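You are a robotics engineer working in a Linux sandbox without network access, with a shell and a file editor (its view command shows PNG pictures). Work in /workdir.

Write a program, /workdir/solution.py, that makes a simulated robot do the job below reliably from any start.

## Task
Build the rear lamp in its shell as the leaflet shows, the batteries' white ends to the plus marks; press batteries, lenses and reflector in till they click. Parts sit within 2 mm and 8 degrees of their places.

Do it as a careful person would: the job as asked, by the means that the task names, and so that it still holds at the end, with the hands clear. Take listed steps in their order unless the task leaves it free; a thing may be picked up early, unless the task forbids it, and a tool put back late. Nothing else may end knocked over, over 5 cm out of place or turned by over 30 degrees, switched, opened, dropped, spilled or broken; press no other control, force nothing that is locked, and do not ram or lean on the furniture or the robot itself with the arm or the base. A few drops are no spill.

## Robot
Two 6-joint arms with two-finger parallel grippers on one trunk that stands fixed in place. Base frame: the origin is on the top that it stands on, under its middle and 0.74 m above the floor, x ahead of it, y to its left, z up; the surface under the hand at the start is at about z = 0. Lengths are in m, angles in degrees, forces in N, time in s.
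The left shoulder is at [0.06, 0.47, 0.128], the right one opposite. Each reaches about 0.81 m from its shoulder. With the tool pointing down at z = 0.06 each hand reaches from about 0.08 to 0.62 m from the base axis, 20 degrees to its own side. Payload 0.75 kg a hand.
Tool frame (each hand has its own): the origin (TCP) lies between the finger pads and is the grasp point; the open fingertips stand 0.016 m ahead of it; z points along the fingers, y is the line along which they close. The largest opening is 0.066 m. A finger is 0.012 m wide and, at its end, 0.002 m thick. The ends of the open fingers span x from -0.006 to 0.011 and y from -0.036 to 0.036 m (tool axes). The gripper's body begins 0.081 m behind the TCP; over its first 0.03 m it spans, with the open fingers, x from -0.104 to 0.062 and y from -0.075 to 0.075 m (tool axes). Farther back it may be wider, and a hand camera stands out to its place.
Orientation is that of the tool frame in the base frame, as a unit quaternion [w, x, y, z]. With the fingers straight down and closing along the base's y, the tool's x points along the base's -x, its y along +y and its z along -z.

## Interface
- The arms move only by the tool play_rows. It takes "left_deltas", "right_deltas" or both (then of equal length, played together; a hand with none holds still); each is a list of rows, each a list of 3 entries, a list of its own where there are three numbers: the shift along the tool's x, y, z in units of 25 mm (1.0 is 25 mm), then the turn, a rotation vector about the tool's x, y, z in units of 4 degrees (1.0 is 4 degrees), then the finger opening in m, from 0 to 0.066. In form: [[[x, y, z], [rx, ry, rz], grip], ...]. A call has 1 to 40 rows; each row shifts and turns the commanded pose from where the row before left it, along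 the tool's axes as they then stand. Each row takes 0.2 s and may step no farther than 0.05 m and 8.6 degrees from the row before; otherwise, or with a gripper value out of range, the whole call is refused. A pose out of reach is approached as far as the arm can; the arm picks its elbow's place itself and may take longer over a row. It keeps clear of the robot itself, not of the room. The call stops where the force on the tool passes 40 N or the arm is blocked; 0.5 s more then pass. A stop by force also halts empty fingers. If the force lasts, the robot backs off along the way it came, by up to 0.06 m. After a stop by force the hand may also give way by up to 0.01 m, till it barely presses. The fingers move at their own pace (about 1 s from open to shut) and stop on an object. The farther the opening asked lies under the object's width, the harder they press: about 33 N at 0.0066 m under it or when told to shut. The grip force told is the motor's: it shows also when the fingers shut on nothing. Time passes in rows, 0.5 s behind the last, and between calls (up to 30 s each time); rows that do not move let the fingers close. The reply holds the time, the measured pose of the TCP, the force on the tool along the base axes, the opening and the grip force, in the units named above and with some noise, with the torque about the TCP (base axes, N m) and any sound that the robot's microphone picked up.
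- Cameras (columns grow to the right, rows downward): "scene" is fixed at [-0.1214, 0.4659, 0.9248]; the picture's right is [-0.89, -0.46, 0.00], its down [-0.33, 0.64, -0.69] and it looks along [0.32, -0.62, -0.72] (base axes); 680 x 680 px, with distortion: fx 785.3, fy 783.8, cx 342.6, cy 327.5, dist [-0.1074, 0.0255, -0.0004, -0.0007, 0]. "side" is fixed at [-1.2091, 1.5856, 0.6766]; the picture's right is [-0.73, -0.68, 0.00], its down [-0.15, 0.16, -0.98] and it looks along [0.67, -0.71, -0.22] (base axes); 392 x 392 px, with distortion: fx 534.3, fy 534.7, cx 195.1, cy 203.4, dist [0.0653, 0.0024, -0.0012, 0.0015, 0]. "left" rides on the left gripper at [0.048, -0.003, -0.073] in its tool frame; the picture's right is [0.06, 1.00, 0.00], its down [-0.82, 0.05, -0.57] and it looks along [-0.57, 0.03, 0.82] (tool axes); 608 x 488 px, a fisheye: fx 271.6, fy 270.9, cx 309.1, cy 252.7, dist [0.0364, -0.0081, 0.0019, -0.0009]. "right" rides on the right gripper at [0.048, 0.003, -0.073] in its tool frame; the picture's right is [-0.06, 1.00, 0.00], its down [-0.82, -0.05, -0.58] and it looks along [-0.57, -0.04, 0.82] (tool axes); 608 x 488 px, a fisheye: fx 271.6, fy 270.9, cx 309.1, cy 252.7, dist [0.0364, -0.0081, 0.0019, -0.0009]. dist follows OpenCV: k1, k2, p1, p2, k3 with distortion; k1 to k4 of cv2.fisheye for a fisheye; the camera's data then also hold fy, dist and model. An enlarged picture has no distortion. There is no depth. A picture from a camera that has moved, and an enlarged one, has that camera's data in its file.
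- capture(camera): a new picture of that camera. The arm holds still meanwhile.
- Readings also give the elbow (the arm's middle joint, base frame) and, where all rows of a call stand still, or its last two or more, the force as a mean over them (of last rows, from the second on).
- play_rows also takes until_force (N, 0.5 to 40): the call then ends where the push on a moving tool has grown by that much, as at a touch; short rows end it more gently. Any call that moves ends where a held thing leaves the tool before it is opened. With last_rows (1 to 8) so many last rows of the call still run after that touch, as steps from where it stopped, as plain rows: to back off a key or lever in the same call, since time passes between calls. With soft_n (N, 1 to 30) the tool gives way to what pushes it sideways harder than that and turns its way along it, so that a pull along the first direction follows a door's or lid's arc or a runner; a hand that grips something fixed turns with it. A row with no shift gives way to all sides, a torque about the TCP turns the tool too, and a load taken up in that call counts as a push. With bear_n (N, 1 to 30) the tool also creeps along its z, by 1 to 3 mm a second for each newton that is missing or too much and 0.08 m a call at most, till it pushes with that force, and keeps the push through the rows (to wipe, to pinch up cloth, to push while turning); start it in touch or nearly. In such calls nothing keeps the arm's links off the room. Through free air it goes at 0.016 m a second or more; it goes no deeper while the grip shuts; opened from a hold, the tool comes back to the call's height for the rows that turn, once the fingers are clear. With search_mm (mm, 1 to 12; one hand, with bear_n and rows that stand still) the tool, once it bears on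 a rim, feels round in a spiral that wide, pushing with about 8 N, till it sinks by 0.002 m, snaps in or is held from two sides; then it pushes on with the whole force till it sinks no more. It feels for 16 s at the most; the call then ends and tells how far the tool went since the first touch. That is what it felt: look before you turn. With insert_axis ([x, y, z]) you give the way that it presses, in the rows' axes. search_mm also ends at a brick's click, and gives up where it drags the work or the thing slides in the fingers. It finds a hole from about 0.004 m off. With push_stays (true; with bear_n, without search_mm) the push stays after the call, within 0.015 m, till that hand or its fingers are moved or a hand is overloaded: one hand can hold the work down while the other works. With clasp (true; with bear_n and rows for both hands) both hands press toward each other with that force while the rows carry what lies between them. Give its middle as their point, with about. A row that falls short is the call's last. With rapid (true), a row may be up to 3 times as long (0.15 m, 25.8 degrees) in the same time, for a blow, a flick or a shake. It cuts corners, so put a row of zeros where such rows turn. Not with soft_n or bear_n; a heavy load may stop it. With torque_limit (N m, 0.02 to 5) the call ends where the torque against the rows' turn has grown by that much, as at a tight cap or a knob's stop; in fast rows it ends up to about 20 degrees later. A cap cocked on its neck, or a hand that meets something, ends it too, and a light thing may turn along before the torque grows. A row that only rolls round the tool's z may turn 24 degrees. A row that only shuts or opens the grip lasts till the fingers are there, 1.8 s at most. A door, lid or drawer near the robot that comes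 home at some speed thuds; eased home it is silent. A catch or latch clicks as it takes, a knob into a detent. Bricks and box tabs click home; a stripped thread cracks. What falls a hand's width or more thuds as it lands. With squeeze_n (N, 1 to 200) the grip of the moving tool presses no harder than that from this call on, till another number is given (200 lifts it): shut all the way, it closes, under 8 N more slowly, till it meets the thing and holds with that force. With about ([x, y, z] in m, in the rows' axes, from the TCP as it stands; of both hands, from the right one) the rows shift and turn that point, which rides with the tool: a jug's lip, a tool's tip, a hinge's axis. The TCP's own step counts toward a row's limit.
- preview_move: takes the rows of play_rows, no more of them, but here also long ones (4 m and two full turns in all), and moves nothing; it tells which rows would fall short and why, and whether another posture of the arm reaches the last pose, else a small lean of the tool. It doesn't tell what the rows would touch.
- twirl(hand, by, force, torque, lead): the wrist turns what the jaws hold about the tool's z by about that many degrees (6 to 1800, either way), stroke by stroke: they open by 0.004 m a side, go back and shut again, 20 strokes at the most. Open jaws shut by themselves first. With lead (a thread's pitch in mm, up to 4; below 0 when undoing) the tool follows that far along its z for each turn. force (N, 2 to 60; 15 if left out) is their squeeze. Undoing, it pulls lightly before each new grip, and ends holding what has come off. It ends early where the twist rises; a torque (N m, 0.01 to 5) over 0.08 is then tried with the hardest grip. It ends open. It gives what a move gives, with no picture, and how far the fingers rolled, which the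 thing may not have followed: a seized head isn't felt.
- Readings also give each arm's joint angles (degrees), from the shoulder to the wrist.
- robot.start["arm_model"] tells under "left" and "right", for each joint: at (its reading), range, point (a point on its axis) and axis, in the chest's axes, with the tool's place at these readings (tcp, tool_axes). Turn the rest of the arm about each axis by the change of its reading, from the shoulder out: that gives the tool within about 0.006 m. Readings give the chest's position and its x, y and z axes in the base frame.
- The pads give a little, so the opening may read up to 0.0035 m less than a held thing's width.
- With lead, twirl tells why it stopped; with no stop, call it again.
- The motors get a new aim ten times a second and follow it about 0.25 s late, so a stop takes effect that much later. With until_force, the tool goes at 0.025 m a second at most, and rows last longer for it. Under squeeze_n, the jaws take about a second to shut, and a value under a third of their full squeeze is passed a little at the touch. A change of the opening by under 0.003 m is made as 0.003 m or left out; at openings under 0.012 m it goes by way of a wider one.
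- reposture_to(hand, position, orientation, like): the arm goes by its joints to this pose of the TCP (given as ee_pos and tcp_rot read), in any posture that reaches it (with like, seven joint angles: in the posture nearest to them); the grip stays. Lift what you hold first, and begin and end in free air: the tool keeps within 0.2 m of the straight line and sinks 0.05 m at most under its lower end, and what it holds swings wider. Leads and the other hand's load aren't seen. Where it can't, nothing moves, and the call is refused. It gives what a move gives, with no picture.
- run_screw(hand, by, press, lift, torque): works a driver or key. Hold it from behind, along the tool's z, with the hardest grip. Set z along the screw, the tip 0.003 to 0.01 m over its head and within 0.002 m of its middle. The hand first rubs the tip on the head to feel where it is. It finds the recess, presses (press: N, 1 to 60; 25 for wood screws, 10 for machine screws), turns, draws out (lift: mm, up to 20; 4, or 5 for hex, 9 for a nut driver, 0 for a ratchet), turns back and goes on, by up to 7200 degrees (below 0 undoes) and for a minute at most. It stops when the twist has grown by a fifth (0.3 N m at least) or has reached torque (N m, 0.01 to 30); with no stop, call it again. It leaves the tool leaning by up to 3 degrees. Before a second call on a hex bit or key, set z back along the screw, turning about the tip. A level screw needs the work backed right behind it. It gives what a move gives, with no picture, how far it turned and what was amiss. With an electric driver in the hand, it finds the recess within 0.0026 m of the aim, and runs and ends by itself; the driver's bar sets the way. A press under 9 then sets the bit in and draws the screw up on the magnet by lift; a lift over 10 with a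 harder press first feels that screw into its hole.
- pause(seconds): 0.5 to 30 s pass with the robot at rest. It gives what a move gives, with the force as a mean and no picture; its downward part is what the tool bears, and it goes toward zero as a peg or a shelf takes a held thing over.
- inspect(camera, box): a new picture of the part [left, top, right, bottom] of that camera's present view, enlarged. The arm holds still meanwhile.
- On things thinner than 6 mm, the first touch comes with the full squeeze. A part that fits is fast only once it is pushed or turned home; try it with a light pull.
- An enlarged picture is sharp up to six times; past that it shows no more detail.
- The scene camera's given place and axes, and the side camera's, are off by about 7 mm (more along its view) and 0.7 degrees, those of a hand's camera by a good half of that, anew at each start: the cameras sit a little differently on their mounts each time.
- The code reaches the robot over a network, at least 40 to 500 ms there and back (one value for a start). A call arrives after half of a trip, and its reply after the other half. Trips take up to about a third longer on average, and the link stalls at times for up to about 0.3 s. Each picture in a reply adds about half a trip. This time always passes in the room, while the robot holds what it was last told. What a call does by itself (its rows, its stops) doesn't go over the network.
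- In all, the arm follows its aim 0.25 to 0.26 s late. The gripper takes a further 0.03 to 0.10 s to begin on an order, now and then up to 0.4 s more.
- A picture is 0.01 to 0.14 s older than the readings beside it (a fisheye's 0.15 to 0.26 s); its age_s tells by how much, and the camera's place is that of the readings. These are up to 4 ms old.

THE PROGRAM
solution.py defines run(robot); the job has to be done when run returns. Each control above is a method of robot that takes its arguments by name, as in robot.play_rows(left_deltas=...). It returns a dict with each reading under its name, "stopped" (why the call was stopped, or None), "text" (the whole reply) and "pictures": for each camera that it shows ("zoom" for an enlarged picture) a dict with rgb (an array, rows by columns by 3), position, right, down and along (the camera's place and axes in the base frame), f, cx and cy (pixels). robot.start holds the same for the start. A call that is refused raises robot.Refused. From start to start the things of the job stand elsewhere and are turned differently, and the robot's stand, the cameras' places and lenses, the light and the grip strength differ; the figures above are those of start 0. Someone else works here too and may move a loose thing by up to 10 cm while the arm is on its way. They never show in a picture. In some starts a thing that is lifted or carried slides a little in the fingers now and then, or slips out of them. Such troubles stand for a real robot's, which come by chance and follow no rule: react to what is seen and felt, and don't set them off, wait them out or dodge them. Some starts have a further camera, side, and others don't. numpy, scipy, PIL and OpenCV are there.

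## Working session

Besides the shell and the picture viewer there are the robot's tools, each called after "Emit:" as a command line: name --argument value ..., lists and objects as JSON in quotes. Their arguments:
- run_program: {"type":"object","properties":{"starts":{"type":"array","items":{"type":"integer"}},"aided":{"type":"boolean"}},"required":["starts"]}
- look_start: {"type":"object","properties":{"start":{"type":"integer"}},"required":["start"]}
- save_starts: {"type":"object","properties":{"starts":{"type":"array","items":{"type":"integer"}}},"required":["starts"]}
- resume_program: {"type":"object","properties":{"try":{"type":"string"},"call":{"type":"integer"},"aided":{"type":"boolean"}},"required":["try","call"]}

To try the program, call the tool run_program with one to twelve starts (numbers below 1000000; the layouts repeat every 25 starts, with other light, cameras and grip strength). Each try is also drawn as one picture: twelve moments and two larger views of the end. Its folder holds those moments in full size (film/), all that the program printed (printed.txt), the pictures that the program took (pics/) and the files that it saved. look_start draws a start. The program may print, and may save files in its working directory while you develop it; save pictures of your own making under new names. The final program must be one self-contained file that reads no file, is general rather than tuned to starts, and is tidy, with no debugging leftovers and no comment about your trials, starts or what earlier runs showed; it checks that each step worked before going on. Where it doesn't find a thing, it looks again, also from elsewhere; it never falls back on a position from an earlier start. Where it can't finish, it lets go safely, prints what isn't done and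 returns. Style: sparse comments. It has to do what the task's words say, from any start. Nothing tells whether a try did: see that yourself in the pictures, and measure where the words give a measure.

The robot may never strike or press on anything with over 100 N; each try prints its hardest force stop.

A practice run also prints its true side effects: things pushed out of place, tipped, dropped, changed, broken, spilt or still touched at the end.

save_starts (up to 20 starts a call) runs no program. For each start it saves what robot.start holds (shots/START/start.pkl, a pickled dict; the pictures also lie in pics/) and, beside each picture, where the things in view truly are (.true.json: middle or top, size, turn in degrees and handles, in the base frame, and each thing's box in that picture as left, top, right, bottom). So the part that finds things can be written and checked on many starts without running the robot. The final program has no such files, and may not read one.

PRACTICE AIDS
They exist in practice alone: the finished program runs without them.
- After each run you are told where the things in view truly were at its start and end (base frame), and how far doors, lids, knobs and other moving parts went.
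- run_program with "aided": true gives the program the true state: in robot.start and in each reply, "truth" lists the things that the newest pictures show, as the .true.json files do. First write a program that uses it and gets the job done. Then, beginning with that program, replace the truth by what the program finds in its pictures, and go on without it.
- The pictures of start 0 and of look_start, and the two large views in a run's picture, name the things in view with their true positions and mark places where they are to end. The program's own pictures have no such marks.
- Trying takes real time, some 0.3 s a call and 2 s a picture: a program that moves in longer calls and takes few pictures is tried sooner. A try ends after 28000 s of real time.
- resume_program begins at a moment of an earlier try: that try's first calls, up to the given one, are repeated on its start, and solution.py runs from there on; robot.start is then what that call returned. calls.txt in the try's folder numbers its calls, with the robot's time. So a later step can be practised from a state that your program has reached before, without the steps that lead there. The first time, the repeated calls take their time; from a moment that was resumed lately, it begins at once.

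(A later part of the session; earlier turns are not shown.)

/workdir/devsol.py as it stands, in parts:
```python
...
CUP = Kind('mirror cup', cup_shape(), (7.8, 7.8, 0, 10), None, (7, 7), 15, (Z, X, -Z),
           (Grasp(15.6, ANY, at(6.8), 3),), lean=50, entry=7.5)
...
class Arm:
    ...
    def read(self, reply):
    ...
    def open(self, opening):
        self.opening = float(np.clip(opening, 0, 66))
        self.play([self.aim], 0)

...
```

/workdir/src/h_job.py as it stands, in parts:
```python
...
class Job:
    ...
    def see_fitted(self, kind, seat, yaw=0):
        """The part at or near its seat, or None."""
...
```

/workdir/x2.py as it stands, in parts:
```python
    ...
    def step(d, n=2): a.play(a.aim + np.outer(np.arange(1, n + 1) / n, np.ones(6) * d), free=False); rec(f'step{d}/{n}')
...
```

Emit:
run_program --starts '[276,278,282,285]' --aided true

```text
start 276: the program crashed; ended at 492 s after 278 calls; force stops 0; side effects: none; picture: runs/092_start276/film.png
truly, at the start (base frame, m): circuit board middle [0.19, -0.066, 0.01], turned -119.0 degrees; mirror cup middle [0.458, -0.4, 0.009], turned 3.0 degrees; mirror cup middle [0.389, -0.328, 0.009], turned 46.0 degrees; lamp button middle [0.367, -0.384, 0.01], turned 140.0 degrees; battery middle [0.334, -0.344, 0.009], turned -82.0 degrees; side lens middle [0.36, 0.001, 0.006], turned 90.0 degrees; battery middle [0.249, -0.269, 0.009], turned -81.0 degrees; side lens middle [0.264, -0.064, 0.007], turned 0.0 degrees; lamp lens middle [0.19, -0.161, 0.015], turned -168.0 degrees; reflector middle [0.301, -0.459, 0.013], turned 100.0 degrees; new jockey wheel middle [0.238, 0.355, 0.015], turned -90.0 degrees; lamp shell middle [0.33, -0.21, 0.012], turned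 -90.0 degrees; cage plate middle [0.44, 0.222, 0.014], turned -90.0 degrees; new jockey wheel middle [0.238, 0.27, 0.015], turned -90.0 degrees; leaflet middle [0.629, 0.25, 0.133], turned -90.0 degrees; leaflet middle [0.614, -0.245, 0.133], turned -95.0 degrees
truly, at the end (base frame, m): circuit board middle [0.345, -0.209, 0.018], turned -90.0 degrees; mirror cup middle [0.345, -0.231, 0.019], turned 140.0 degrees; mirror cup middle [0.344, -0.187, 0.019], turned -150.0 degrees; lamp button middle [0.344, -0.209, 0.027], turned -119.0 degrees; battery middle [0.317, -0.185, 0.016], turned -90.0 degrees; side lens middle [0.36, 0.001, 0.006], turned 90.0 degrees; battery middle [0.317, -0.234, 0.016], turned -90.0 degrees; side lens middle [0.264, -0.064, 0.007], turned 0.0 degrees; lamp lens middle [0.19, -0.161, 0.015], turned -168.0 degrees; reflector middle [0.301, -0.459, 0.013], turned 100.0 degrees; lamp shell middle [0.331, -0.209, 0.012], turned -90.0 degrees; leaflet middle [0.614, -0.245, 0.133], turned -95.0 degrees; worn jockey wheel middle [0.47, 0.053, 0.003], turned -90.0 degrees; scrap tray middle [0.295, 0.082, 0.011], turned -90.0 degrees; new jockey wheel middle [0.238, 0.355, 0.015], turned -90.0 degrees; worn jockey wheel middle [0.47, 0.115, 0.003], turned -90.0 degrees
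Traceback (most recent call last):
  File "solution.py", line 1978, in run
    job.build()
    ~~~~~~~~~^^
  File "solution.py", line 2060, in build
    self.take(part, plan.best_move(part, part.T, CUP.grasps[0], 20), 5.5)
                                         ^^^^^^
AttributeError: 'NoneType' object has no attribute 'T'

start 278: the program crashed; ended at 547 s after 343 calls; force stops 0; side effects: none; picture: runs/092_start278/film.png
truly, at the start (base frame, m): circuit board middle [0.217, -0.177, 0.01], turned 11.0 degrees; mirror cup middle [0.272, -0.503, 0.005], turned -94.0 degrees; mirror cup middle [0.14, -0.242, 0.005], turned 170.0 degrees; lamp button middle [0.176, -0.027, 0.006], turned 91.0 degrees; battery middle [0.218, -0.355, 0.014], turned -90.0 degrees; side lens middle [0.096, -0.131, 0.003], turned -174.0 degrees; battery middle [0.257, -0.247, 0.009], turned -119.0 degrees; side lens middle [0.245, -0.119, 0.007], turned -3.0 degrees; lamp lens middle [0.431, 0.021, 0.016], turned -139.0 degrees; reflector middle [0.38, -0.41, 0.015], turned -63.0 degrees; new jockey wheel middle [0.238, 0.355, 0.015], turned -90.0 degrees; lamp shell middle [0.33, -0.21, 0.012], turned -90.0 degrees; cage plate middle [0.44, 0.222, 0.014], turned -90.0 degrees; new jockey wheel middle [0.238, 0.27, 0.015], turned -90.0 degrees; leaflet middle [0.629, 0.25, 0.133], turned -90.0 degrees; leaflet middle [0.605, -0.225, 0.133], turned -87.0 degrees
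truly, at the end (base frame, m): circuit board middle [0.344, -0.21, 0.018], turned -90.0 degrees; mirror cup middle [0.345, -0.188, 0.019], turned 8.0 degrees; mirror cup middle [0.344, -0.231, 0.019], turned -145.0 degrees; lamp button middle [0.344, -0.209, 0.027], turned 135.0 degrees; battery middle [0.317, -0.185, 0.017], turned -90.0 degrees; side lens middle [0.096, -0.131, 0.003], turned -174.0 degrees; battery middle [0.317, -0.234, 0.017], turned -90.0 degrees; side lens middle [0.245, -0.119, 0.007], turned -3.0 degrees; lamp lens middle [0.431, 0.021, 0.016], turned -139.0 degrees; reflector middle [0.38, -0.41, 0.015], turned -63.0 degrees; lamp shell middle [0.33, -0.21, 0.012], turned -90.0 degrees; leaflet middle [0.605, -0.225, 0.133], turned -87.0 degrees; worn jockey wheel middle [0.47, 0.053, 0.003], turned -90.0 degrees; scrap tray middle [0.295, 0.082, 0.011], turned -90.0 degrees; new jockey wheel middle [0.238, 0.355, 0.015], turned -90.0 degrees; worn jockey wheel middle [0.47, 0.115, 0.003], turned -90.0 degrees
Traceback (most recent call last):
  File "solution.py", line 1978, in run
    job.build()
    ~~~~~~~~~^^
  File "solution.py", line 2060, in build
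    self.take(part, plan.best_move(part, part.T, CUP.grasps[0], 20), 5.5)
                                         ^^^^^^
AttributeError: 'NoneType' object has no attribute 'T'

start 282: the program crashed; ended at 552 s after 324 calls; force stops 0; side effects: none; picture: runs/092_start282/film.png
truly, at the start (base frame, m): circuit board middle [0.387, -0.064, 0.01], turned -7.0 degrees; mirror cup middle [0.38, -0.106, 0.009], turned 36.0 degrees; mirror cup middle [0.348, -0.389, 0.009], turned 172.0 degrees; lamp button middle [0.399, -0.14, 0.01], turned 58.0 degrees; battery middle [0.218, -0.355, 0.014], turned -90.0 degrees; side lens middle [0.369, -0.332, 0.007], turned 118.0 degrees; battery middle [0.25, -0.243, 0.009], turned -55.0 degrees; side lens middle [0.202, -0.157, 0.007], turned -151.0 degrees; lamp lens middle [0.078, -0.189, 0.011], turned 107.0 degrees; reflector middle [0.44, -0.24, 0.015], turned 52.0 degrees; scrap tray middle [0.295, 0.082, 0.011], turned -90.0 degrees; thumb nut middle [0.277, 0.188, 0.013], turned -90.0 degrees; lamp shell middle [0.33, -0.21, 0.012], turned -90.0 degrees; worn jockey wheel middle [0.47, 0.053, 0.003], turned -90.0 degrees; thumb nut middle [0.222, 0.188, 0.013], turned -90.0 degrees; worn jockey wheel middle [0.47, 0.115, 0.003], turned -90.0 degrees
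truly, at the end (base frame, m): circuit board middle [0.344, -0.209, 0.018], turned -90.0 degrees; mirror cup middle [0.344, -0.231, 0.019], turned -26.0 degrees; mirror cup middle [0.345, -0.187, 0.019], turned -35.0 degrees; lamp button middle [0.345, -0.209, 0.027], turned -123.0 degrees; battery middle [0.317, -0.185, 0.017], turned -90.0 degrees; side lens middle [0.369, -0.332, 0.007], turned 118.0 degrees; battery middle [0.317, -0.234, 0.016], turned -90.0 degrees; side lens middle [0.202, -0.157, 0.007], turned -151.0 degrees; lamp lens middle [0.078, -0.189, 0.011], turned 107.0 degrees; reflector middle [0.44, -0.24, 0.015], turned 52.0 degrees; lamp shell middle [0.331, -0.209, 0.012], turned -90.0 degrees; new jockey wheel middle [0.238, 0.355, 0.015], turned -90.0 degrees; new jockey wheel middle [0.238, 0.27, 0.015], turned -90.0 degrees; leaflet middle [0.633, -0.221, 0.133], turned -89.0 degrees; worn jockey wheel middle [0.47, 0.053, 0.003], turned -90.0 degrees; scrap tray middle [0.295, 0.082, 0.011], turned -90.0 degrees
Trying again: the circuit board has gone.
Traceback (most recent call last):
  File "solution.py", line 1978, in run
    job.build()
    ~~~~~~~~~^^
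  File "solution.py", line 2060, in build
    self.take(part, plan.best_move(part, part.T, CUP.grasps[0], 20), 5.5)
                                         ^^^^^^
AttributeError: 'NoneType' object has no attribute 'T'

start 285: the program crashed; ended at 490 s after 309 calls; force stops 0; side effects: none; picture: runs/092_start285/film.png
truly, at the start (base frame, m): circuit board middle [0.12, -0.191, 0.006], turned 111.0 degrees; mirror cup middle [0.271, -0.29, 0.009], turned 74.0 degrees; mirror cup middle [0.395, 0.027, 0.005], turned -149.0 degrees; lamp button middle [0.083, -0.117, 0.006], turned -107.0 degrees; battery middle [0.235, -0.329, 0.009], turned -91.0 degrees; side lens middle [0.431, -0.218, 0.007], turned 21.0 degrees; battery middle [0.262, -0.355, 0.014], turned -90.0 degrees; side lens middle [0.429, -0.069, 0.007], turned -76.0 degrees; lamp lens middle [0.26, -0.208, 0.015], turned -77.0 degrees; reflector middle [0.371, -0.384, 0.015], turned -51.0 degrees; new jockey wheel middle [0.238, 0.355, 0.015], turned -90.0 degrees; cage plate middle [0.44, 0.222, 0.014], turned -90.0 degrees; new jockey wheel middle [0.238, 0.27, 0.015], turned -90.0 degrees; leaflet middle [0.629, 0.25, 0.133], turned -90.0 degrees; lamp shell middle [0.33, -0.21, 0.012], turned -90.0 degrees; thumb nut middle [0.277, 0.188, 0.013], turned -90.0 degrees
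truly, at the end (base frame, m): circuit board middle [0.344, -0.21, 0.018], turned -90.0 degrees; mirror cup middle [0.345, -0.188, 0.019], turned 119.0 degrees; mirror cup middle [0.345, -0.232, 0.019], turned -150.0 degrees; lamp button middle [0.345, -0.21, 0.027], turned -32.0 degrees; battery middle [0.317, -0.234, 0.016], turned -90.0 degrees; side lens middle [0.431, -0.218, 0.007], turned 21.0 degrees; battery middle [0.317, -0.185, 0.016], turned -90.0 degrees; side lens middle [0.429, -0.069, 0.007], turned -76.0 degrees; lamp lens middle [0.26, -0.208, 0.015], turned -77.0 degrees; reflector middle [0.371, -0.384, 0.015], turned -51.0 degrees; lamp shell middle [0.33, -0.21, 0.012], turned -90.0 degrees; leaflet middle [0.598, -0.296, 0.133], turned -93.0 degrees; new jockey wheel middle [0.238, 0.355, 0.015], turned -90.0 degrees; worn jockey wheel middle [0.47, 0.053, 0.003], turned -90.0 degrees; scrap tray middle [0.295, 0.082, 0.011], turned -90.0 degrees; cage plate middle [0.44, 0.222, 0.014], turned -90.0 degrees
Traceback (most recent call last):
  File "solution.py", line 1978, in run
    job.build()
    ~~~~~~~~~^^
  File "solution.py", line 2060, in build
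    self.take(part, plan.best_move(part, part.T, CUP.grasps[0], 20), 5.5)
                                         ^^^^^^
AttributeError: 'NoneType' object has no attribute 'T'
```

```bash
cd /workdir && cat x28.py && cat mk.sh final.sh && wc -l src/*.py
```

```text
_build = Job.build
Job.left = property(lambda self: [s for s in self.steps[:6] if not s.sure])
_take = Job.take
def take(self, part, move, gap):
    note('TAKE', part.kind.name, 'cost', move.cost, 'at', carry(inv(self.plan.shell), part.middle), 'axis', part.T[:3, 2], 'grip', (inv(self.plan.shell) @ part.T @ move.hold)[:3, 1:].T.ravel())
    _take(self, part, move, gap)
Job.take = take
PLACES = [(14, 38, 22), (-14, 0, 30), (38, 0, 20), (-80, 0, 18), (-14, 30, 30), (-38, 10, 20), (-60, -140, 20), (-170, 50, 16), (0, 60, 24), (14, 30, 24)]
def build(self):
    _build(self)
    self.find_shell = self.calibrate = self.find_fingers = lambda: None
    survey = self.survey
    arm, plan = self.arm, self.plan
    rng = np.random.default_rng(int(1000 * abs(plan.shell[0, 3])) % 1000)
    for case in rng.permutation(len(PLACES))[:4]:
        step = self.step = self.steps[2]
        part = self.see_fitted(CUP, step.seat)
        step.placed = False
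        G = plan.shell @ pose(PLACES[case], hand_down(rng.choice((0, 0, 180, 30, -30)), -48))
        try:
            self.take(part, plan.best_move(part, part.T, CUP.grasps[0], 20), 5.5)
            if np.isinf(plan.costs(G)[1]): G = plan.shell @ pose(PLACES[case], hand_down(0, -48))
            plan.go(shifted(G, 15 * Z)); arm.follow(arm.line(G), 4)
            self.part = None; arm.open(24); arm.follow(arm.line(shifted(G, 40 * Z)), 6)
        except Trouble as t:
            note('SETUP FAILED', t); self.recover()
        plan.gaze(G[:3, 3], 250, 0); arm.look(around(G[:3, 3], 90))
        where = [((1000 * np.array(t['centre']) - (330, -210, 4)).round().tolist(), t.get('tilt')) for t in TRUTH['now'] if 'cup' in t['name']]
        note('CASE', PLACES[case], where)
        for s in self.steps[:4]: s.sure, s.placed, s.tries = False, True, 10
        step.tries = 6
        self.survey = lambda missing=None: setattr(self, 'survey', survey)
        n = LAST[0]
        try:
            _build(self)
        finally:
            print('CASE', PLACES[case], where, 'views', LAST[0] - n, 'left', len(self.left))
Job.build = build
#!/bin/bash
# dev build
cd /workdir; cat src/a_geom.py dbg0.py src/[b-z]*.py dbg1.py "$@" > solution.py; python3 -c "import solution"
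#!/bin/bash
cd /workdir; cat src/*.py | grep -v '  #D$' > solution.py
python3 -c "import solution" && grep -n "note(\|TRUTH\|KIN\b\|\.reply\|finish(\|#D" solution.py
python3 - <<'P'
import ast,re,collections
s=open('solution.py').read(); t=ast.parse(s)
words=collections.Counter(re.findall(r'[A-Za-z_]\w*',s))
names={n.name for n in ast.walk(t) if isinstance(n,(ast.FunctionDef,ast.ClassDef))}|{n.id for n in ast.walk(t) if isinstance(n,ast.Name)}|{n.attr for n in ast.walk(t) if isinstance(n,ast.Attribute) and isinstance(n.ctx,ast.Store)}|{a.asname or a.name for n in ast.walk(t) if isinstance(n,(ast.Import,ast.ImportFrom)) for a in n.names}
import builtins
print('once:',[n for n in names if words[n]==1 and not hasattr(builtins,n)])
for f in ast.walk(t):
    if isinstance(f,ast.FunctionDef):
        st={n.id for n in ast.walk(f) if isinstance(n,ast.Name) and isinstance(n.ctx,ast.Store)}|{a.arg for a in f.args.args}
        ld={n.id for n in ast.walk(f) if isinstance(n,ast.Name) and isinstance(n.ctx,ast.Load)}
        if st-ld-{'_','self'}: print('unused',f.name,st-ld-{'_','self'})
print('lines',s.count('\n'),'longest',max(map(len,s.split('\n'))),'over130',sum(len(l)>130 for l in s.split('\n')))
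P
  133 src/a_geom.py
  196 src/b_fit.py
  246 src/c_models.py
   99 src/d_kin.py
  181 src/e_arm.py
  236 src/f_plan.py
  284 src/g_find.py
  604 src/h_job.py
 1979 total
```

```bash
cd /workdir && cat src/h_job.py
```

```text
# ---------------------------------------------------------------- the job

class Job:
    def __init__(self, robot):
        self.robot, self.arm = robot, Arm(robot)
        self.steps = leaflet()
        self.body, self.plan = self.arm.body, Planner(self.arm, self.steps)
        self.step = self.part = self.grasp = self.held = self.shell = self.white = None

    @property
    def left(self):
        return [step for step in self.steps if not step.sure]

    # ---- the shell

    def overview(self, point, yaw=None):
        self.arm.opening = 66
        self.plan.gaze(point, 290, -5, yaw)
        return self.arm.look(around(point, 135) * (1, 1, 0) + point[2] * Z)

    def sweep(self, wide):
        """Views of the whole bench; a wide sweep takes in more of it, and from other sides."""
        for point in np.r_[SURVEY + (25, -35), OUTSKIRTS] if wide else SURVEY:
            try:
                yield self.overview(np.r_[point, 2], -120 if wide else None)
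            except Unreachable:
                pass

    def find_shell(self):
        for view in chain(self.sweep(False), self.sweep(True)):
            guess = spot_shell(view)
            if guess is not None:
                T, score = fit(FIXTURE, view, guess, doubt((4, 4, 12, 3, 3, 3)), [self.arm.fingers()], 6000)
                note('  first', score, apart(T, guess))  #D
                if score > 0.4:
                    T = facing(view, T)
                    self.white = mat_white(view, T)
                    self.body.first_seen = pose(T[:3, 3] * (1, 1, 0) + 4 * Z, turn(Z, heading(T[:3, 0])))
                    self.body.learn(self.arm.q, inv(view.camera) @ T)
                    return
        raise Trouble('the shell is not to be found')

    def covers(self):
        """What may hide edges in the shell."""
        parts = [(p.kind.shape, self.shell @ inv(self.plan.shell) @ p.T, 0.3) for p in self.plan.fitted]
        if self.part:
            parts.append((self.part.kind.shape, self.arm.grip @ self.held, 1.0))
        return parts + [self.arm.fingers()]

    def shell_view(self):
        return self.arm.look(carry(self.plan.shell, [(42 * x, 81 * y, 5) for x, y in CORNERS]))

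    def see_shell(self, spread=2.5, tilt=0.1):
        """Measures the shell from where the camera is now."""
        plan, view = self.plan, self.shell_view()
        self.shell, best = plan.shell, 0
        covers, doubts = self.covers(), doubt((spread, spread, spread, tilt, tilt, 0.4 * spread))
        for wide in (1, 3):
            T, score = fit(FIXTURE, view, plan.shell, wide * doubts, covers, 3000)
            if plan.fixed:
                T, score = fit(SHELL, view, T, doubt((0.6, 0.6, 0, 0, 0, 0.4)), covers, 600)
            note('  shell', score, untwist(inv(plan.shell) @ T))  #D
            if score > best:
                self.shell, best = T, score
            if best > 0.55:
                break
        if best < (0.43 if plan.fitted else 0.5):
            raise Astray('the shell is not to be seen')
        if plan.fixed and best > 0.58 and norm(apart(self.shell, plan.shell)[:3]) > 4:
            plan.strayed = inv(self.body.fixture) @ self.shell
            note('TROUBLE', 'strayed')  #D
        return view

    def calibrate(self):
        """Learns the arm's true geometry from views of the shell."""
        arm, body = self.arm, self.body
        for yaw, pitch in (0, 10), (0, -15), (-60, 20), (-100, 0), (50, 25), (90, -15), (140, 10), (190, 0):
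            try:
                self.plan.gaze(body.fixture[:3, 3], 170, pitch, yaw)
                view = self.see_shell(*((7, 2.8) if len(body.views) < 4 else (3, 1.2)))
                body.learn(arm.q, inv(view.camera) @ self.shell)
            except Trouble:
                continue
        if len(body.views) < 5:
            raise Trouble('the shell is not to be measured')
        self.plan.fixed = [Box(body.fixture, (x - a, y - b, 0), (x + a, y + b, top), 2) for x, y, a, b, top in BLOCKS]

    def find_fingers(self):
        """Measures where the fingers are from the camera, whose place is least sure along its view."""
        arm, body, best = self.arm, self.body, 0
        edges, doubts = finger_edges(arm.width), doubt((4, 4, 4, 0.5, 0.5, 0.5))
        for place in (-110, 0, 90), (0, -140, 110), (0, 140, 110):
            self.plan.go(pose(carry(body.fixture, place), hand_down(0)))
            view = arm.look(around(arm.grip[:3, 3] - 15 * arm.grip[:3, 2], 45))
            guesses = [shifted(arm.grip, view.camera[:3, :3] @ d) for d in product((-3, 3), (-3, 3), (-16, -8, 0, 8, 16))]
            T, _ = max((fit(edges, view, guess, doubts, tries=4000) for guess in guesses), key=lambda found: found[1])
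            T, score = fit(edges, view, T, doubts / 2)
            note('fingers', score, untwist(inv(arm.grip) @ T))  #D
            if score > best:
                body.fingers, best = inv(view.camera) @ T, score
            if best > 0.85:
                break
        if best < 0.6:
            raise Trouble('the fingers are not to be seen')

    # ---- loose parts

    def scan(self, view, kind, thorough):
        """For each spot in a view where such a part may lie: its strength and the ways that it may lie."""
        sheet = Sheet(view, self.body.fixture[2, 3] - 2 + kind.level, self.white)
        for part in self.plan.fitted:
            sheet.blank(carry(part.T, part.kind.corners))
        if not thorough:
            sheet.blank(carry(self.plan.shell, list(product((-30, 30), (-69, 69), (0, RIM)))))
        for strength, place, yaw in spots(sheet, kind, thorough):
            if place[0] < self.plan.back - 20 * kind.long:
                rests = kind.rests if thorough else kind.rests[:1]
                ways = recognise(view, kind, rests, place, yaw, self.plan.ground(kind, place), [self.arm.fingers()])
                yield strength * (on_bare_ground(sheet, place) if kind is CUP else 1), ways

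    def survey(self, missing=None):
        """Looks over the bench for the parts that are left, and thoroughly for a missing kind."""
        found = []
        for view in self.sweep(missing is not None):
            for kind in {step.kind for step in self.steps if not step.placed}:
                for strength, ways in self.scan(view, kind, kind is missing):
                    found.append(Part(kind, ways[0].T, strength * ways[0].merit))
        self.plan.loose = sift(found)
        for p in self.plan.loose: note('  saw', p.kind.name, p.middle, p.merit)  #D

    def close_up(self, part, yaw=None, pitch=10):
        self.arm.opening = 66
        self.plan.gaze(part.middle, 160 if part.kind.long else 135, 0 if yaw is None else pitch, yaw)
        return self.arm.look(around(part.middle, max(part.high.max() + 8, 25)))

    def examine(self, guess):
        """Looks closely for a part, from more sides while it is unclear if and how it lies there."""
        kind, yaw = guess.kind, None
        for _ in range(2 if guess.merit > 0.3 else 1):
            view, yaw = self.close_up(guess, yaw), heading(-self.arm.grip[:3, 0]) + 90
            found = [ways for strength, ways in self.scan(view, kind, kind is not CUP)
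                     if strength > 0.25 and norm((ways[0].middle - guess.middle)[:2]) < (35 if kind.long else 20)]
            if found:
                break
        ways, yaw = max(found, key=lambda ways: ways[0].merit, default=[])[:3], yaw - 90
        for way in ways:
            way.merit = -oddness(kind, way.T)
        for more in 60, -60, 130, -130, None:
            for way in ways:
                way.T, score = polish(kind, view, way.T, [self.arm.fingers()])
                way.merit += score - 0.47
            ways = by_merit(ways)
            note('  ways', [(round(float(w.merit), 2), w.T[:3, 2].round(1).tolist()) for w in ways[:3]])  #D
            ways = [way for way in ways if way.merit > max(ways[0].merit, 0) - 0.11]
            if not ways or len(ways) == 1 and ways[0].merit > 0.11 or more is None:
                break
            view = self.close_up(ways[0], yaw + more)
        if ways and ways[0].merit > 0:
            return self.identify(ways[0], view) if kind.colour == 'red' else Part(kind, ways[0].T)

    def hunt(self, guess):
        """Looks for a fallen cup from three sides, as its mirror shows too few edges for one picture."""
        middle = np.r_[guess.middle[:2], self.plan.shell[2, 3] + 12]
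        guess, yaw = Part(CUP, pose(middle - CUP.middle)), heading(-self.arm.grip[:3, 0])
        views = [self.close_up(guess, yaw + more, 20) for more in (0, 110, -110)]
        places = middle + np.mgrid[-20:21, -20:21, -10:11].reshape(3, -1).T
        for part in self.plan.fitted[1:]:
            places = places[part.distance(places) > 3]
        import pickle; pickle.dump(([(dict(rgb=v.rgb, f=v.f, cx=v.centre[0], cy=v.centre[1]), v.camera) for v in views], places, TRUTH.get('now'), self.plan.shell), open(f'hunt{LAST[0]:03d}.pkl', 'wb'))  #D
        part = triangulate(CUP, views, places)
        return Part(CUP, part.T) if part.merit > 0.58 else None

    def identify(self, part, view):
        """Tells the lens from the reflector, and how it lies, by where its front is. A reflector on its front shows none."""
        kind, yaw, ground = part.kind, heading(part.T[:3, 0]), self.body.fixture[2, 3] - 2
        ways = [part.T, part.T @ pose(22 * Z, turn(X, 180))]
        ways += [way.T for way in recognise(view, REFLECTOR, (Y,), part.middle, yaw, ground, [self.arm.fingers()])]
        evidence = np.zeros((len(ways), 2))
        evidence[1, 1] = 0.35
        for more, pitch in (90, 35), (-90, 35), (60, 45), (-120, 45), (None, None):
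            for k, T in enumerate(ways):
                evidence[k] += marks(view, fit(kind.shape, view, T, lying_doubt(kind, T, 1.5, 2, 1), [self.arm.fingers()])[0])
            note('  marks', evidence.T.ravel(), [round(carry(T, kind.middle)[2]) for T in ways])  #D
            way, which = np.unravel_index(evidence.argmax(), evidence.shape)
            if more is None or np.diff(np.sort(evidence, None))[-1] > (1.6 if way else 0.8):
                return Part((LENS, REFLECTOR)[which], ways[way], min(evidence.max(), 1))
            view = self.close_up(part, yaw + more, pitch)

    def find(self, kind):
        plan = self.plan
        for search in range(4):
            if search:
                self.survey(kind if search > 1 else None)
            if search > 1 and kind is CUP:
                plan.loose += [Part(CUP, plan.shell @ pose(place), 0.29) for place in product((20, -20), (-40, 0, 40), (7,))]
            for guess in by_merit(p for p in plan.loose if p.kind is kind and (p.merit > 0.2 or search > 1)):
                plan.loose = [p for p in plan.loose if p is not guess]
                part = self.examine(guess)
                if not part and kind is CUP and (search > 1 or guess.merit >= 1):
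                    part = self.hunt(guess)
                if part:
                    plan.loose = [p for p in plan.loose if part.distance(p.middle) > 2] + [part]
                    if part.kind is kind:
                        return part
        raise Lost(f'the {kind.name} is not to be found')

    # ---- handling

    def see_held(self, covers=()):
        """Measures how the part sits in the fingers."""
        kind, grip = self.part.kind, self.arm.grip
        view = self.arm.look(carry(grip @ self.held, kind.middle + 1.3 * (kind.corners - kind.middle)))
        covers, best = [self.arm.fingers(), *covers], (grip @ self.held, 0)
        doubts = {wide: doubt((1.2 * wide, 0.3, 1.2 * wide, 0.7, 2.5 * wide, 0.7), inv(self.held)) for wide in (1, 3, 8)}
        for wide in doubts:
            T, score = fit(kind.shape, view, grip @ self.held, doubts[wide], covers, 1500 * wide)
            note('  held', score, apart(inv(grip) @ T, self.held))  #D
            if score > best[1] + 0.04:
                best = T, score
        T, score = slide(kind, view, best, 1.3 * doubts[1], covers)
        if score < 0.35:
            raise Trouble(f'the {kind.name} is not to be seen in the fingers')
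        self.held = inv(grip) @ T

    def descend(self, G, slack):
        """Brings the open fingers down round a part."""
        arm = self.arm
        arm.follow(arm.line(self.plan.above(G, 11)), 6)
        arm.settle(self.plan.above(G, 10), 1.2)
        arm.follow(arm.line(self.plan.above(G, 0.8)), 3)
        for _ in range(6):
            miss = apart(G, arm.grip)
            note('  at', miss, arm.force)  #D
            if abs(miss[:3] * (1, 1, 1.3)).max() < 1 or arm.force[2] > 8:
                break
            arm.nudge(G)
        if arm.grip[2, 3] - G[2, 3] > slack:
            for tip in carry(arm.grip, finger_corners(arm.width, 0).mean(1)):
                self.plan.fixed.append(Box(pose(tip), (-2, -2, -6), (2, 2, 0), 3))
            raise Trouble('something is in the way of the fingers')

    def take(self, part, move, gap):
        arm, kind, hold, width, skew = self.arm, part.kind, move.hold, move.grasp.width, move.grasp.skew
        arm.opening, arm.clicked = width + 14, False
        self.plan.go(self.plan.above(part.T @ hold, 28))
        if kind.press and self.plan.in_shell(part):
            self.see_shell()
        view = arm.look(carry(part.T, kind.middle + 1.2 * (kind.corners - kind.middle)) + around(0 * Z, 6))
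        doubts, covers = lying_doubt(kind, part.T, 2, 2, 2), [arm.fingers()]
        T, score = slide(kind, view, fit(kind.shape, view, part.T, doubts, covers, 3000), doubts, covers)
        note('  over', score, apart(T, part.T))  #D
        if score < 0.4:
            raise Trouble(f'the {kind.name} has gone')
        part.T, arm.opening = T @ pose(R=turn(Z, skew)), width + gap + 0.7 * abs(skew)
        self.descend(T @ hold, min(move.grasp.depth, 3) + 0.1)
        arm.open(0)
        note('  width', arm.width, arm.reply['right_finger_force'], apart(T @ hold, arm.grip))  #D
        if not -4 < arm.width - width < 1.5:
            raise Trouble(f'the fingers missed the {kind.name}')
        self.plan.loose = [p for p in self.plan.loose if p is not part]
        self.part, self.grasp = part, move.grasp
        self.held = pose(R=swing((inv(arm.grip) @ T @ hold)[:3, 1], Y)) @ inv(arm.grip) @ part.T
        self.held[1, 3] -= carry(self.held, kind.middle)[1]
        if self.stuck():
            self.step.placed = True
            self.let_go()
            raise Fast(f'the {kind.name} holds fast in the shell')
        arm.follow(arm.line(self.plan.above(arm.grip, 25)), 8)
        self.see_held()

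    def lower(self, goal, end, push):
        """Leads the grip down to that height over the goal, pushing no harder than that. Gives the height reached."""
        arm, patience = self.arm, 3 if push < 10 else 0
        for _ in range(30):
            off, firm = apart(arm.grip, goal)[:3], arm.force[2] > push
            note('    low', off[2], apart(arm.grip, goal)[[0, 1, 3, 4, 5]], arm.force)  #D
            patience -= firm
            if off[2] < end + 0.4 or patience < 0 or arm.clicked:
< truncated lines 281-283 >
..., off[2] if firm else max(off[2] - 2.5, end - 1))), 1.0)
        return off[2]

    def push(self, goal, end):
        """Presses a part straight down, harder and harder, till it clicks or the grip is at that height over the goal."""
        arm = self.arm
        self.lower(goal, end, 10)
        for force in range(12, 45, 4):
            if arm.clicked or norm(arm.force) > 33.5 or apart(arm.grip, goal)[2] < end + 0.4:
                break
            arm.bear(force)
            note('    bear', force, apart(arm.grip, goal), arm.force)  #D

    def let_go(self):
        arm, kind = self.arm, self.part.kind
        arm.relax()
        self.part = None
        arm.open(self.grasp.width + kind.gap)
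        for out in push_over(arm.grip) if abs(arm.grip[2, 1]) > 0.55 else [arm.grip @ pose(-7 * Z)]:
            arm.follow(arm.line(out), 3)
        arm.opening += 8
        arm.follow(arm.line(shifted(out, 16 * Z)), 6)

    def laying(self, T):
        """The grip that lays the held part at T, or as flat there as the hand can lean."""
        kind, middle = self.part.kind, carry(T, self.part.kind.middle)
        upright = rotvec(swing((T @ inv(self.held))[:3, 2], -Z))
        for share in np.linspace(0, 1, 9):
            leaning = pose(middle, turn(upright, share)) @ pose(-middle) @ T
            G = shifted(leaning, Z * (kind.bottom(T) - kind.bottom(leaning))) @ inv(self.held)
            if angle(G[:3, 2], -Z) < 56 and self.plan.clearance(G) > 3 and self.body.reach(G)[1] > 0:
                return G
        raise Unreachable(f'the {kind.name} cannot be laid down')

    def put_down(self, T):
        part, self.step.placed = self.part, False
        self.doubt_inside(4)
        self.plan.go(self.plan.above(self.laying(T), 14))
        with suppress(Trouble):
            self.see_held()
        self.lower(self.laying(T), -1, 7)
        part.T, part.merit = self.arm.grip @ self.held, 2
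        self.plan.loose.append(part)
        self.let_go()

    def free_places(self, part):
        fixture, room = self.body.fixture, norm(part.high - part.low) / 2 + 12
        return [spot for side in ((-70, 0, 0), (0, -130, 0), (30, 130, 0))
                for spot in free_spots(self.overview(carry(fixture, side)), fixture, self.white, min(room, 45))]

    def tip(self, part):
        """Turns a fallen part a quarter toward upright: sets it on its edge, and pushes it over."""
        roll = 90 * round(heading((part.T[2, 2], part.T[2, 1])) / 90)
        move = self.plan.best_move(part, part.T, fallen_grasp(roll), 52)
        if np.isinf(move.cost):
            raise Unreachable(f'the {part.kind.name} is out of reach')
        places = self.free_places(part) + [np.r_[part.middle[:2], part.kind.bottom(part.T)]]
        T = self.plan.best_edge(part, move.hold, roll, places)
        self.take(part, move, 7)
        self.put_down(T)

    def restage(self, part, goal, direct, gap):
        """Lays a part down where and how it can be taken for its goal, if that beats the direct way."""
        move, after = self.plan.best_stage(part, goal, self.free_places(part))
        note('  restage', move.cost, after)  #D
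        if move.cost + 1.5 < direct and after + 0.5 < direct:
            self.take(part, move, gap)
            self.put_down(move.end)
            return True
        if np.isinf(direct):
            raise Unreachable(f'the {part.kind.name} is out of reach')

    def recover(self):
        """Frees the hand after a step went wrong. What it still holds goes back to where it lay."""
        arm = self.arm
        for last in False, False, True:
            with suppress(Trouble):
                arm.relax()
                if self.part and arm.width > self.grasp.width - 6 and not (last or arm.clicked or self.stuck()):
                    arm.follow(self.plan.rise(arm.q, 50), 4)
                    self.put_down(self.part.T)
                    return
                self.part = None
                arm.open(arm.width + 4)
                arm.follow(self.plan.rise(arm.q, 45), 6)
                return

    # ---- fitting

    def engaged(self, seat):
        """Whether the held part is on its way in, not caught on a rim and turned in the fingers."""
        kind = self.part.kind
        self.see_held([(SHELL, self.shell, 0.2)])
        off = carry(self.arm.grip @ self.held, kind.corners) - carry(self.shell @ seat, kind.corners)
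        note('  engaged', np.ptp(off, axis=0), off.mean(0))  #D
        level = off[:, 2].max() < kind.entry - 2.5 or kind.colour != 'red' and np.ptp(off[:, 2]) < 3.4
        return self.arm.clicked or level and np.ptp(off[:, :2], axis=0).max() < 3.4

    def tight(self, seat):
        """Whether the shell comes along when the held part is lifted a little. If so, both are set down again."""
        arm, grip = self.arm, self.arm.grip
        arm.relax()
        arm.follow(arm.line(shifted(arm.grip, 4 * Z)), 2)
        doubts = doubt((1, 1, 2.5, 1.5, 2.5, 1))
        T, score = fit(SHELL, self.shell_view(), shifted(self.shell, 1.5 * Z), doubts, self.covers(), 4000)
        note('  tight', score, apart(T @ seat, self.shell @ seat))  #D
        fast = arm.clicked or score > 0.45 and apart(T @ seat, self.shell @ seat)[2] > 1.6
        if fast:
            arm.follow(arm.line(shifted(grip, 0.5 * Z)), 2)
        return fast

    def stuck(self):
        """Whether the held part sits in the shell and stays there under a light pull."""
        part = Part(self.part.kind, self.arm.grip @ self.held)
        T = inv(self.shell) @ part.T
        return bool(part.kind.press) and part.kind.bottom(T) < RIM and self.plan.in_shell(part) and self.tight(T)

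    def line_up(self, seat):
        """Brings the held part square over its seat, above all else. Gives the grip that seats it."""
        arm, kind = self.arm, self.part.kind
        for _ in range(4):
            self.see_shell()
            self.see_held()
            goal = self.shell @ seat @ inv(self.held)
            if np.isinf(self.plan.costs(goal)[1]):
                raise Trouble(f'the {kind.name} has turned in the fingers')
            off = apart(arm.grip, goal)
            low = off[2] < kind.hover - 3
            if low and norm(off[:2]) < 2.5 and norm(off[3:]) < 3:
                break
            if low or norm(off[:2]) > 3.5 or norm(off[3:]) > 4:
                arm.settle(shifted(goal, kind.hover * Z), 2.5, 3)
            self.lower(goal, kind.hover - 6, 7)
        return goal

    def approach(self, goal):
        """Lowers the held part to the first rim that it must pass, and starts anew if it is off its line there."""
        arm, kind = self.arm, self.part.kind
        gates, ways = ((kind.entry + 1, 1.1),), self.shell[:3, :2]
        if kind is LENS:
            gates, ways = ((OVER_CUPS + 2, 0.7), (OVER_CUPS - 1, 1.1)), ways[:, :1]
        for attempt in range(3 * len(gates)):
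            if attempt:
                arm.follow(arm.line(shifted(goal, (gates[0][0] + 9) * Z)), 4)
            if all(self.lower(goal, height, 7) > height + 1 or norm(apart(arm.grip, goal)[:3] @ ways) < width
                   for height, width in gates):
                return

    def insert(self, seat):
        arm, kind = self.arm, self.part.kind
        self.plan.go(shifted(self.plan.shell @ seat, (kind.hover + 2) * Z) @ inv(self.held))
        for bias in (0, 0), (0, 0), (-0.6, 0), (0, -0.8), (0.6, 0), (0, 0.8):
            goal = shifted(self.line_up(seat), (*bias, 0))
            self.approach(goal)
            # A deep hold of the reflector ends higher, or a finger would wedge between it and the lens.
            tips = carry(inv(self.held), FINGER_TIP)[:, 2].min()
            release = np.clip(18.8 - tips, 3, 5) if kind is REFLECTOR else kind.release
            height = self.lower(goal, max(release, 1), 7)
            if arm.clicked or height < max(kind.entry - 3.5, release + 0.5) and self.engaged(seat):
                break
            if kind.press and height < kind.entry - 0.5 and self.tight(seat):
                break
            arm.relax()
            arm.follow(arm.line(shifted(goal, kind.hover * Z)), 4)
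        else:
            raise Trouble(f'the {kind.name} does not go in')
        goal = shifted(arm.grip, -Z * apart(arm.grip, goal)[2])
        if release < 0:
            self.push(goal, -4)
        else:
            self.lower(goal, release, 7)
        self.let_go()

    def see_fitted(self, kind, seat, yaw=0):
        """The part at or near its seat, or None."""
        self.arm.opening = 66
        self.plan.gaze(carry(self.plan.shell, seat[:3, 3]), 150, 15, yaw)
        view = self.see_shell()
        if not kind.long:
            view = self.arm.look(around(carry(self.shell @ seat, kind.middle), kind.high.max() + 8))
        least, best = 0.45, None
        for wide in (1, 4):
            doubts = lying_doubt(kind, self.shell @ seat, 1.2 * wide, (1 if kind.long else 3) * wide, 2 * wide)
            T, score = fit(kind.shape, view, self.shell @ seat, doubts, self.covers() + [(SHELL, self.shell, 0.2)], 1500 * wide)
            note('  fitted', score, apart(inv(self.shell) @ T, seat), kind.name)  #D
            if score > least:
                least, best = score + 0.06, Part(kind, self.plan.shell @ inv(self.shell) @ T, score)
        return best

    def seated(self, part, seat, height):
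        """Whether a part lies square over its seat, and no higher than that."""
        if part is None:
            return False
        T, kind = inv(self.plan.shell) @ part.T, part.kind
        off = carry(T, kind.middle) - carry(seat, kind.middle)
        askew = angle(T[:3, 2], seat[:3, 2]) if kind.round else norm(apart(T, seat)[3:] * (0.6 if kind is BOARD else 1))
        return norm(off[:2]) < 1.8 and off[2] < height and askew < (4 if kind.long else 9)

    def press(self, part):
        arm, (opening, yaw) = self.arm, part.kind.press
        top = carry(part.T, part.kind.corners)[:, 2].max()
        G = pose((*part.middle[:2], top), self.plan.shell[:3, :3] @ hand_down(yaw))
        arm.opening = opening
        self.plan.go(shifted(G, 14 * Z))
        self.push(G, -10)
        arm.relax()
        arm.follow(arm.line(shifted(arm.grip, 15 * Z)), 5)

    def pat_shell(self):
        """Presses lightly on the shell's middle, in case it has been lifted and has caught in its fixture."""
        arm, G = self.arm, self.plan.shell @ pose(RIM * Z, hand_down(0))
        arm.opening = 66
        self.plan.go(shifted(G, 30 * Z))
        clicked, arm.clicked = arm.clicked, False
        try:
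            self.lower(G, 0, 9)
            arm.bear(10)
        finally:
            arm.clicked |= clicked
        arm.relax()
        arm.follow(arm.line(shifted(G, 30 * Z)), 5)

    def doubt_inside(self, count):
        """Has the first parts checked again, as long as the lens does not hide them."""
        if not any(step.placed and step.kind is LENS for step in self.steps):
            for step in self.steps[:count]:
                step.sure = False

    def bring(self, step, part):
        """Takes a part and sets it in its seat, or else lays it down where that can be done."""
        kind, goal = step.kind, self.plan.shell @ step.seat
        if kind.colour == 'red' and part.T[2, 2] < 0.7:
            self.tip(part)
            step.tries -= 1
            return
        move = self.plan.best_move(part, goal, kind.grasps[0], kind.lean)
        note(kind.name, part.middle, 'cost', move.cost, 'tilt', move.hold is not None and angle((part.T @ move.hold)[:3, 2], -Z))  #D
        in_shell = self.plan.in_shell(part)
        gap = kind.gap + 1 if in_shell else 7
        cost = np.inf if in_shell and kind.press else move.cost
        if cost > (5.5 if step.tries > 9 else 7) and self.restage(part, goal, cost, gap):
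            step.tries -= 1
            return
        self.take(part, move, gap)
        try:
            self.insert(inv(self.plan.shell) @ move.end)
        finally:
            step.placed, step.sure = True, bool(kind.press and self.arm.clicked)
            self.doubt_inside(4 if in_shell or step is self.steps[5] else kind in (CUP, BUTTON))

    def secure(self, step):
        """Checks the part in its seat and presses it till it clicks. One that sits wrongly is taken out again."""
        arm, kind, seat = self.arm, step.kind, step.seat
        step.placed, pushes = False, 2
        try:
            for yaw in np.roll((0, 70, -70), step.misses):
                part = self.see_fitted(kind, seat, yaw)
                while kind.press and pushes and not arm.clicked and self.seated(part, seat, 5):
                    self.press(part)
                    part, pushes = self.see_fitted(kind, seat, yaw), pushes - 1
                step.sure = arm.clicked if kind.press else self.seated(part, seat, 2)
                if step.sure or not pushes:
                    break
        finally:
            step.placed = True
        if not step.sure:
            note('TROUBLE', kind.name, 'did not seat')  #D
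            step.placed, step.tries = False, step.tries - 1
            try:
                if part:
                    self.bring(step, part)
                elif kind in (CUP, BUTTON):
                    self.plan.loose.append(Part(kind, self.plan.shell @ seat))
            except Fast:
                step.sure = not pushes and self.seated(part, seat, 2)
        elif kind is BOARD:
            for later, (_, seat) in zip(self.steps[1:], ON_BOARD):
                later.seat = pose((*carry(inv(self.plan.shell) @ part.T, seat[:3, 3])[:2], later.seat[2, 3]))

    def build(self):
        park_left(self.robot)
        self.find_shell()
        self.calibrate()
        self.find_fingers()
        self.survey()
        while self.left:
            step = self.step = self.left[0]
            if step.tries < 1:
                raise Trouble(f'the {step.kind.name} cannot be fitted')
            try:
                if step.placed:
                    self.secure(step)
                else:
                    self.bring(step, self.find(step.kind))
            except Lost:
                raise
            except Trouble as trouble:
                note('TROUBLE', trouble)  #D
                print(f'Trying again: {trouble}.')
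                step.tries -= 1
                self.recover()
                if isinstance(trouble, Astray):
                    step.misses += 1
                    with suppress(Trouble):
                        self.pat_shell()

    def withdraw(self):
        self.arm.opening = 66
        self.plan.go(pose(np.r_[MIDDLE - (0, 120), 200], hand_down(0)))


def run(robot):
    job = Job(robot)
    try:
        job.build()
        print('The rear lamp is built.')
    except (Trouble, robot.Refused) as trouble:
        print(f'Stopped: {trouble}. Not fitted: {", ".join(step.kind.name for step in job.left)}.')
        job.recover()
    with suppress(Trouble):
        job.withdraw()
    finish(job)  #D
```

```bash
cd /workdir && cat x27.py && python3 - <<'P'
s=open('x28.py').read()
s=s.replace("""        part = self.see_fitted(CUP, step.seat)
        step.placed = False
""","""        step.placed = False
        part = self.see_fitted(CUP, step.seat)
""")
open('x28.py','w').write(s)
P
for d in runs/092_start*; do echo $d; tail -3 $d/calls.txt | cut -c1-150; done; cat dbg0.py dbg1.py
```

```text
_build, _run = Job.build, run
def build(self):
    self.find_shell(); self.calibrate(); self.find_fingers()
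    for step in self.steps[:6]: step.placed = True
    for step in self.steps[4:6]: step.sure = True
    self.find_shell = self.calibrate = self.find_fingers = lambda: None
    _build(self)
Job.build = build
_take = Job.take
def take(self, part, move, gap):
    note('TAKE', part.kind.name, part.kind.grasps.index(move.grasp) if move.grasp in part.kind.grasps else -1, 'cost', move.cost, 'at', carry(inv(self.plan.shell), part.middle), 'axis', part.T[:3, 2], 'grip', (inv(self.plan.shell) @ part.T @ move.hold)[:3, 1:].T.ravel())
    _take(self, part, move, gap)
Job.take = take
def run(robot):
    robot.start['pictures'] = robot.capture(camera='right')['pictures']
    _run(robot)
runs/092_start276
276 490.9 s play_rows
277 491.1 s inspect
278 491.6 s inspect
runs/092_start278
341 546.5 s play_rows
342 546.6 s inspect
343 547.0 s inspect
runs/092_start282
322 552.0 s play_rows
323 552.0 s inspect
324 552.3 s inspect
runs/092_start285
307 489.4 s play_rows
308 489.5 s inspect
309 489.8 s inspect
import os, time
TRUTH, KIN = {}, []
np.set_printoptions(precision=2, suppress=True, linewidth=200)
def note(*a):
    with open('log.txt', 'a') as f:
        f.write(' '.join(f'{x:.2f}' if isinstance(x, float) else str(x) for x in a) + '\n')

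_fit, _n = fit, [0]
def fit(shape, view, guess, doubts, covers=(), tries=1500):
    T, score = _fit(shape, view, guess, doubts, covers, tries)
    if not hasattr(view, 'no'):
        _n[0] += 1; view.no = _n[0]; view.fits = []
    view.fits.append((score, shape, T, covers))
    im = (255 * (view.rgb[..., ::-1] / 255.) ** 0.75).astype(np.uint8)
    k = 608 / len(im); im = cv2.resize(im, (608, 608), interpolation=cv2.INTER_CUBIC)
    best = {}
    for f in view.fits:
        if f[0] >= best.get(id(f[1]), (0,))[0]: best[id(f[1])] = f
    for j, (sc, sh, TT, cov) in enumerate(sorted(best.values(), key=lambda f: -f[0])[:2]):
        uv = visible_edges(sh, inv(view.camera) @ TT, view, [(c, inv(view.camera) @ w, g) for c, w, g in cov])[0]
        for p in uv: cv2.circle(im, tuple(np.rint(((p + 0.5) * k - 0.5) * 16).astype(int)), 14, [(0, 255, 255), (255, 0, 255)][j], -1, cv2.LINE_AA, 4)
        cv2.putText(im, f'{view.no} {sc:.2f}', (5, 40 + 22 * j), 0, 0.7, (0, 0, 255), 2)
    cv2.imwrite(f'o{view.no:03d}.jpg', im)
    note(f'      [{view.no}]', end := '') if False else None
    LAST[0] = view.no
    return T, score
LAST = [0]
_note = note
def note(*a): _note(f'{LAST[0]:3d}', *a)
def finish(job):
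    np.save('kin.npy', KIN)
    note('END', job.arm.reply['time_s'])
    if job.body.fixture is not None:
        with suppress(Trouble): job.plan.gaze(job.body.fixture[:3, 3], 200, 15, 0); job.see_shell()
_see_held = Job.see_held
def see_held(self, covers=()):
    look = self.arm.look
    def spy(points):
        v = look(points)
        if self.part.kind.long:
            import pickle
            pickle.dump(dict(rgb=v.rgb, f=v.f, cx=v.centre[0], cy=v.centre[1], camera=v.camera, grip=self.arm.grip, held=self.held, kind=self.part.kind.name, width=self.arm.width, shell=self.shell if covers else None), open(f'held{_n[0] + 1:03d}.pkl', 'wb'))
        return v
    self.arm.look = spy
    try: _see_held(self, covers)
    finally: del self.arm.look
Job.see_held = see_held
_note2 = note
def note(*a):
    _note2(*a)
    if a[0] in ('  fitted', '  engaged', 'TROUBLE', '  shell') and TRUTH.get('now') and NAME[0]:
        th = TRUTH['now']; S = [t for t in th if t['name'] == 'lamp shell']
        if S:
            near = [(t['name'].split()[-1][:4], (1000 * (np.array(t['centre']) - S[0]['centre'])).round().astype(int).tolist(), round(t.get('tilt', 0))) for t in th if t['name'].split()[-1] in ('board', 'cup', 'button', 'battery', 'lens', 'reflector')]
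            bad = [n for n in near if abs(n[1][0]) < 40 and abs(n[1][1]) < 75 and n[1][2] < 22 and n[0] in ('boar', 'cup', 'butt') and (n[2] > 5 or abs(n[1][0] - 14) > 1)]
            if bad != NAME[1]: _note2('      ODD', bad)
            NAME[1] = bad
NAME = [1, []]
```

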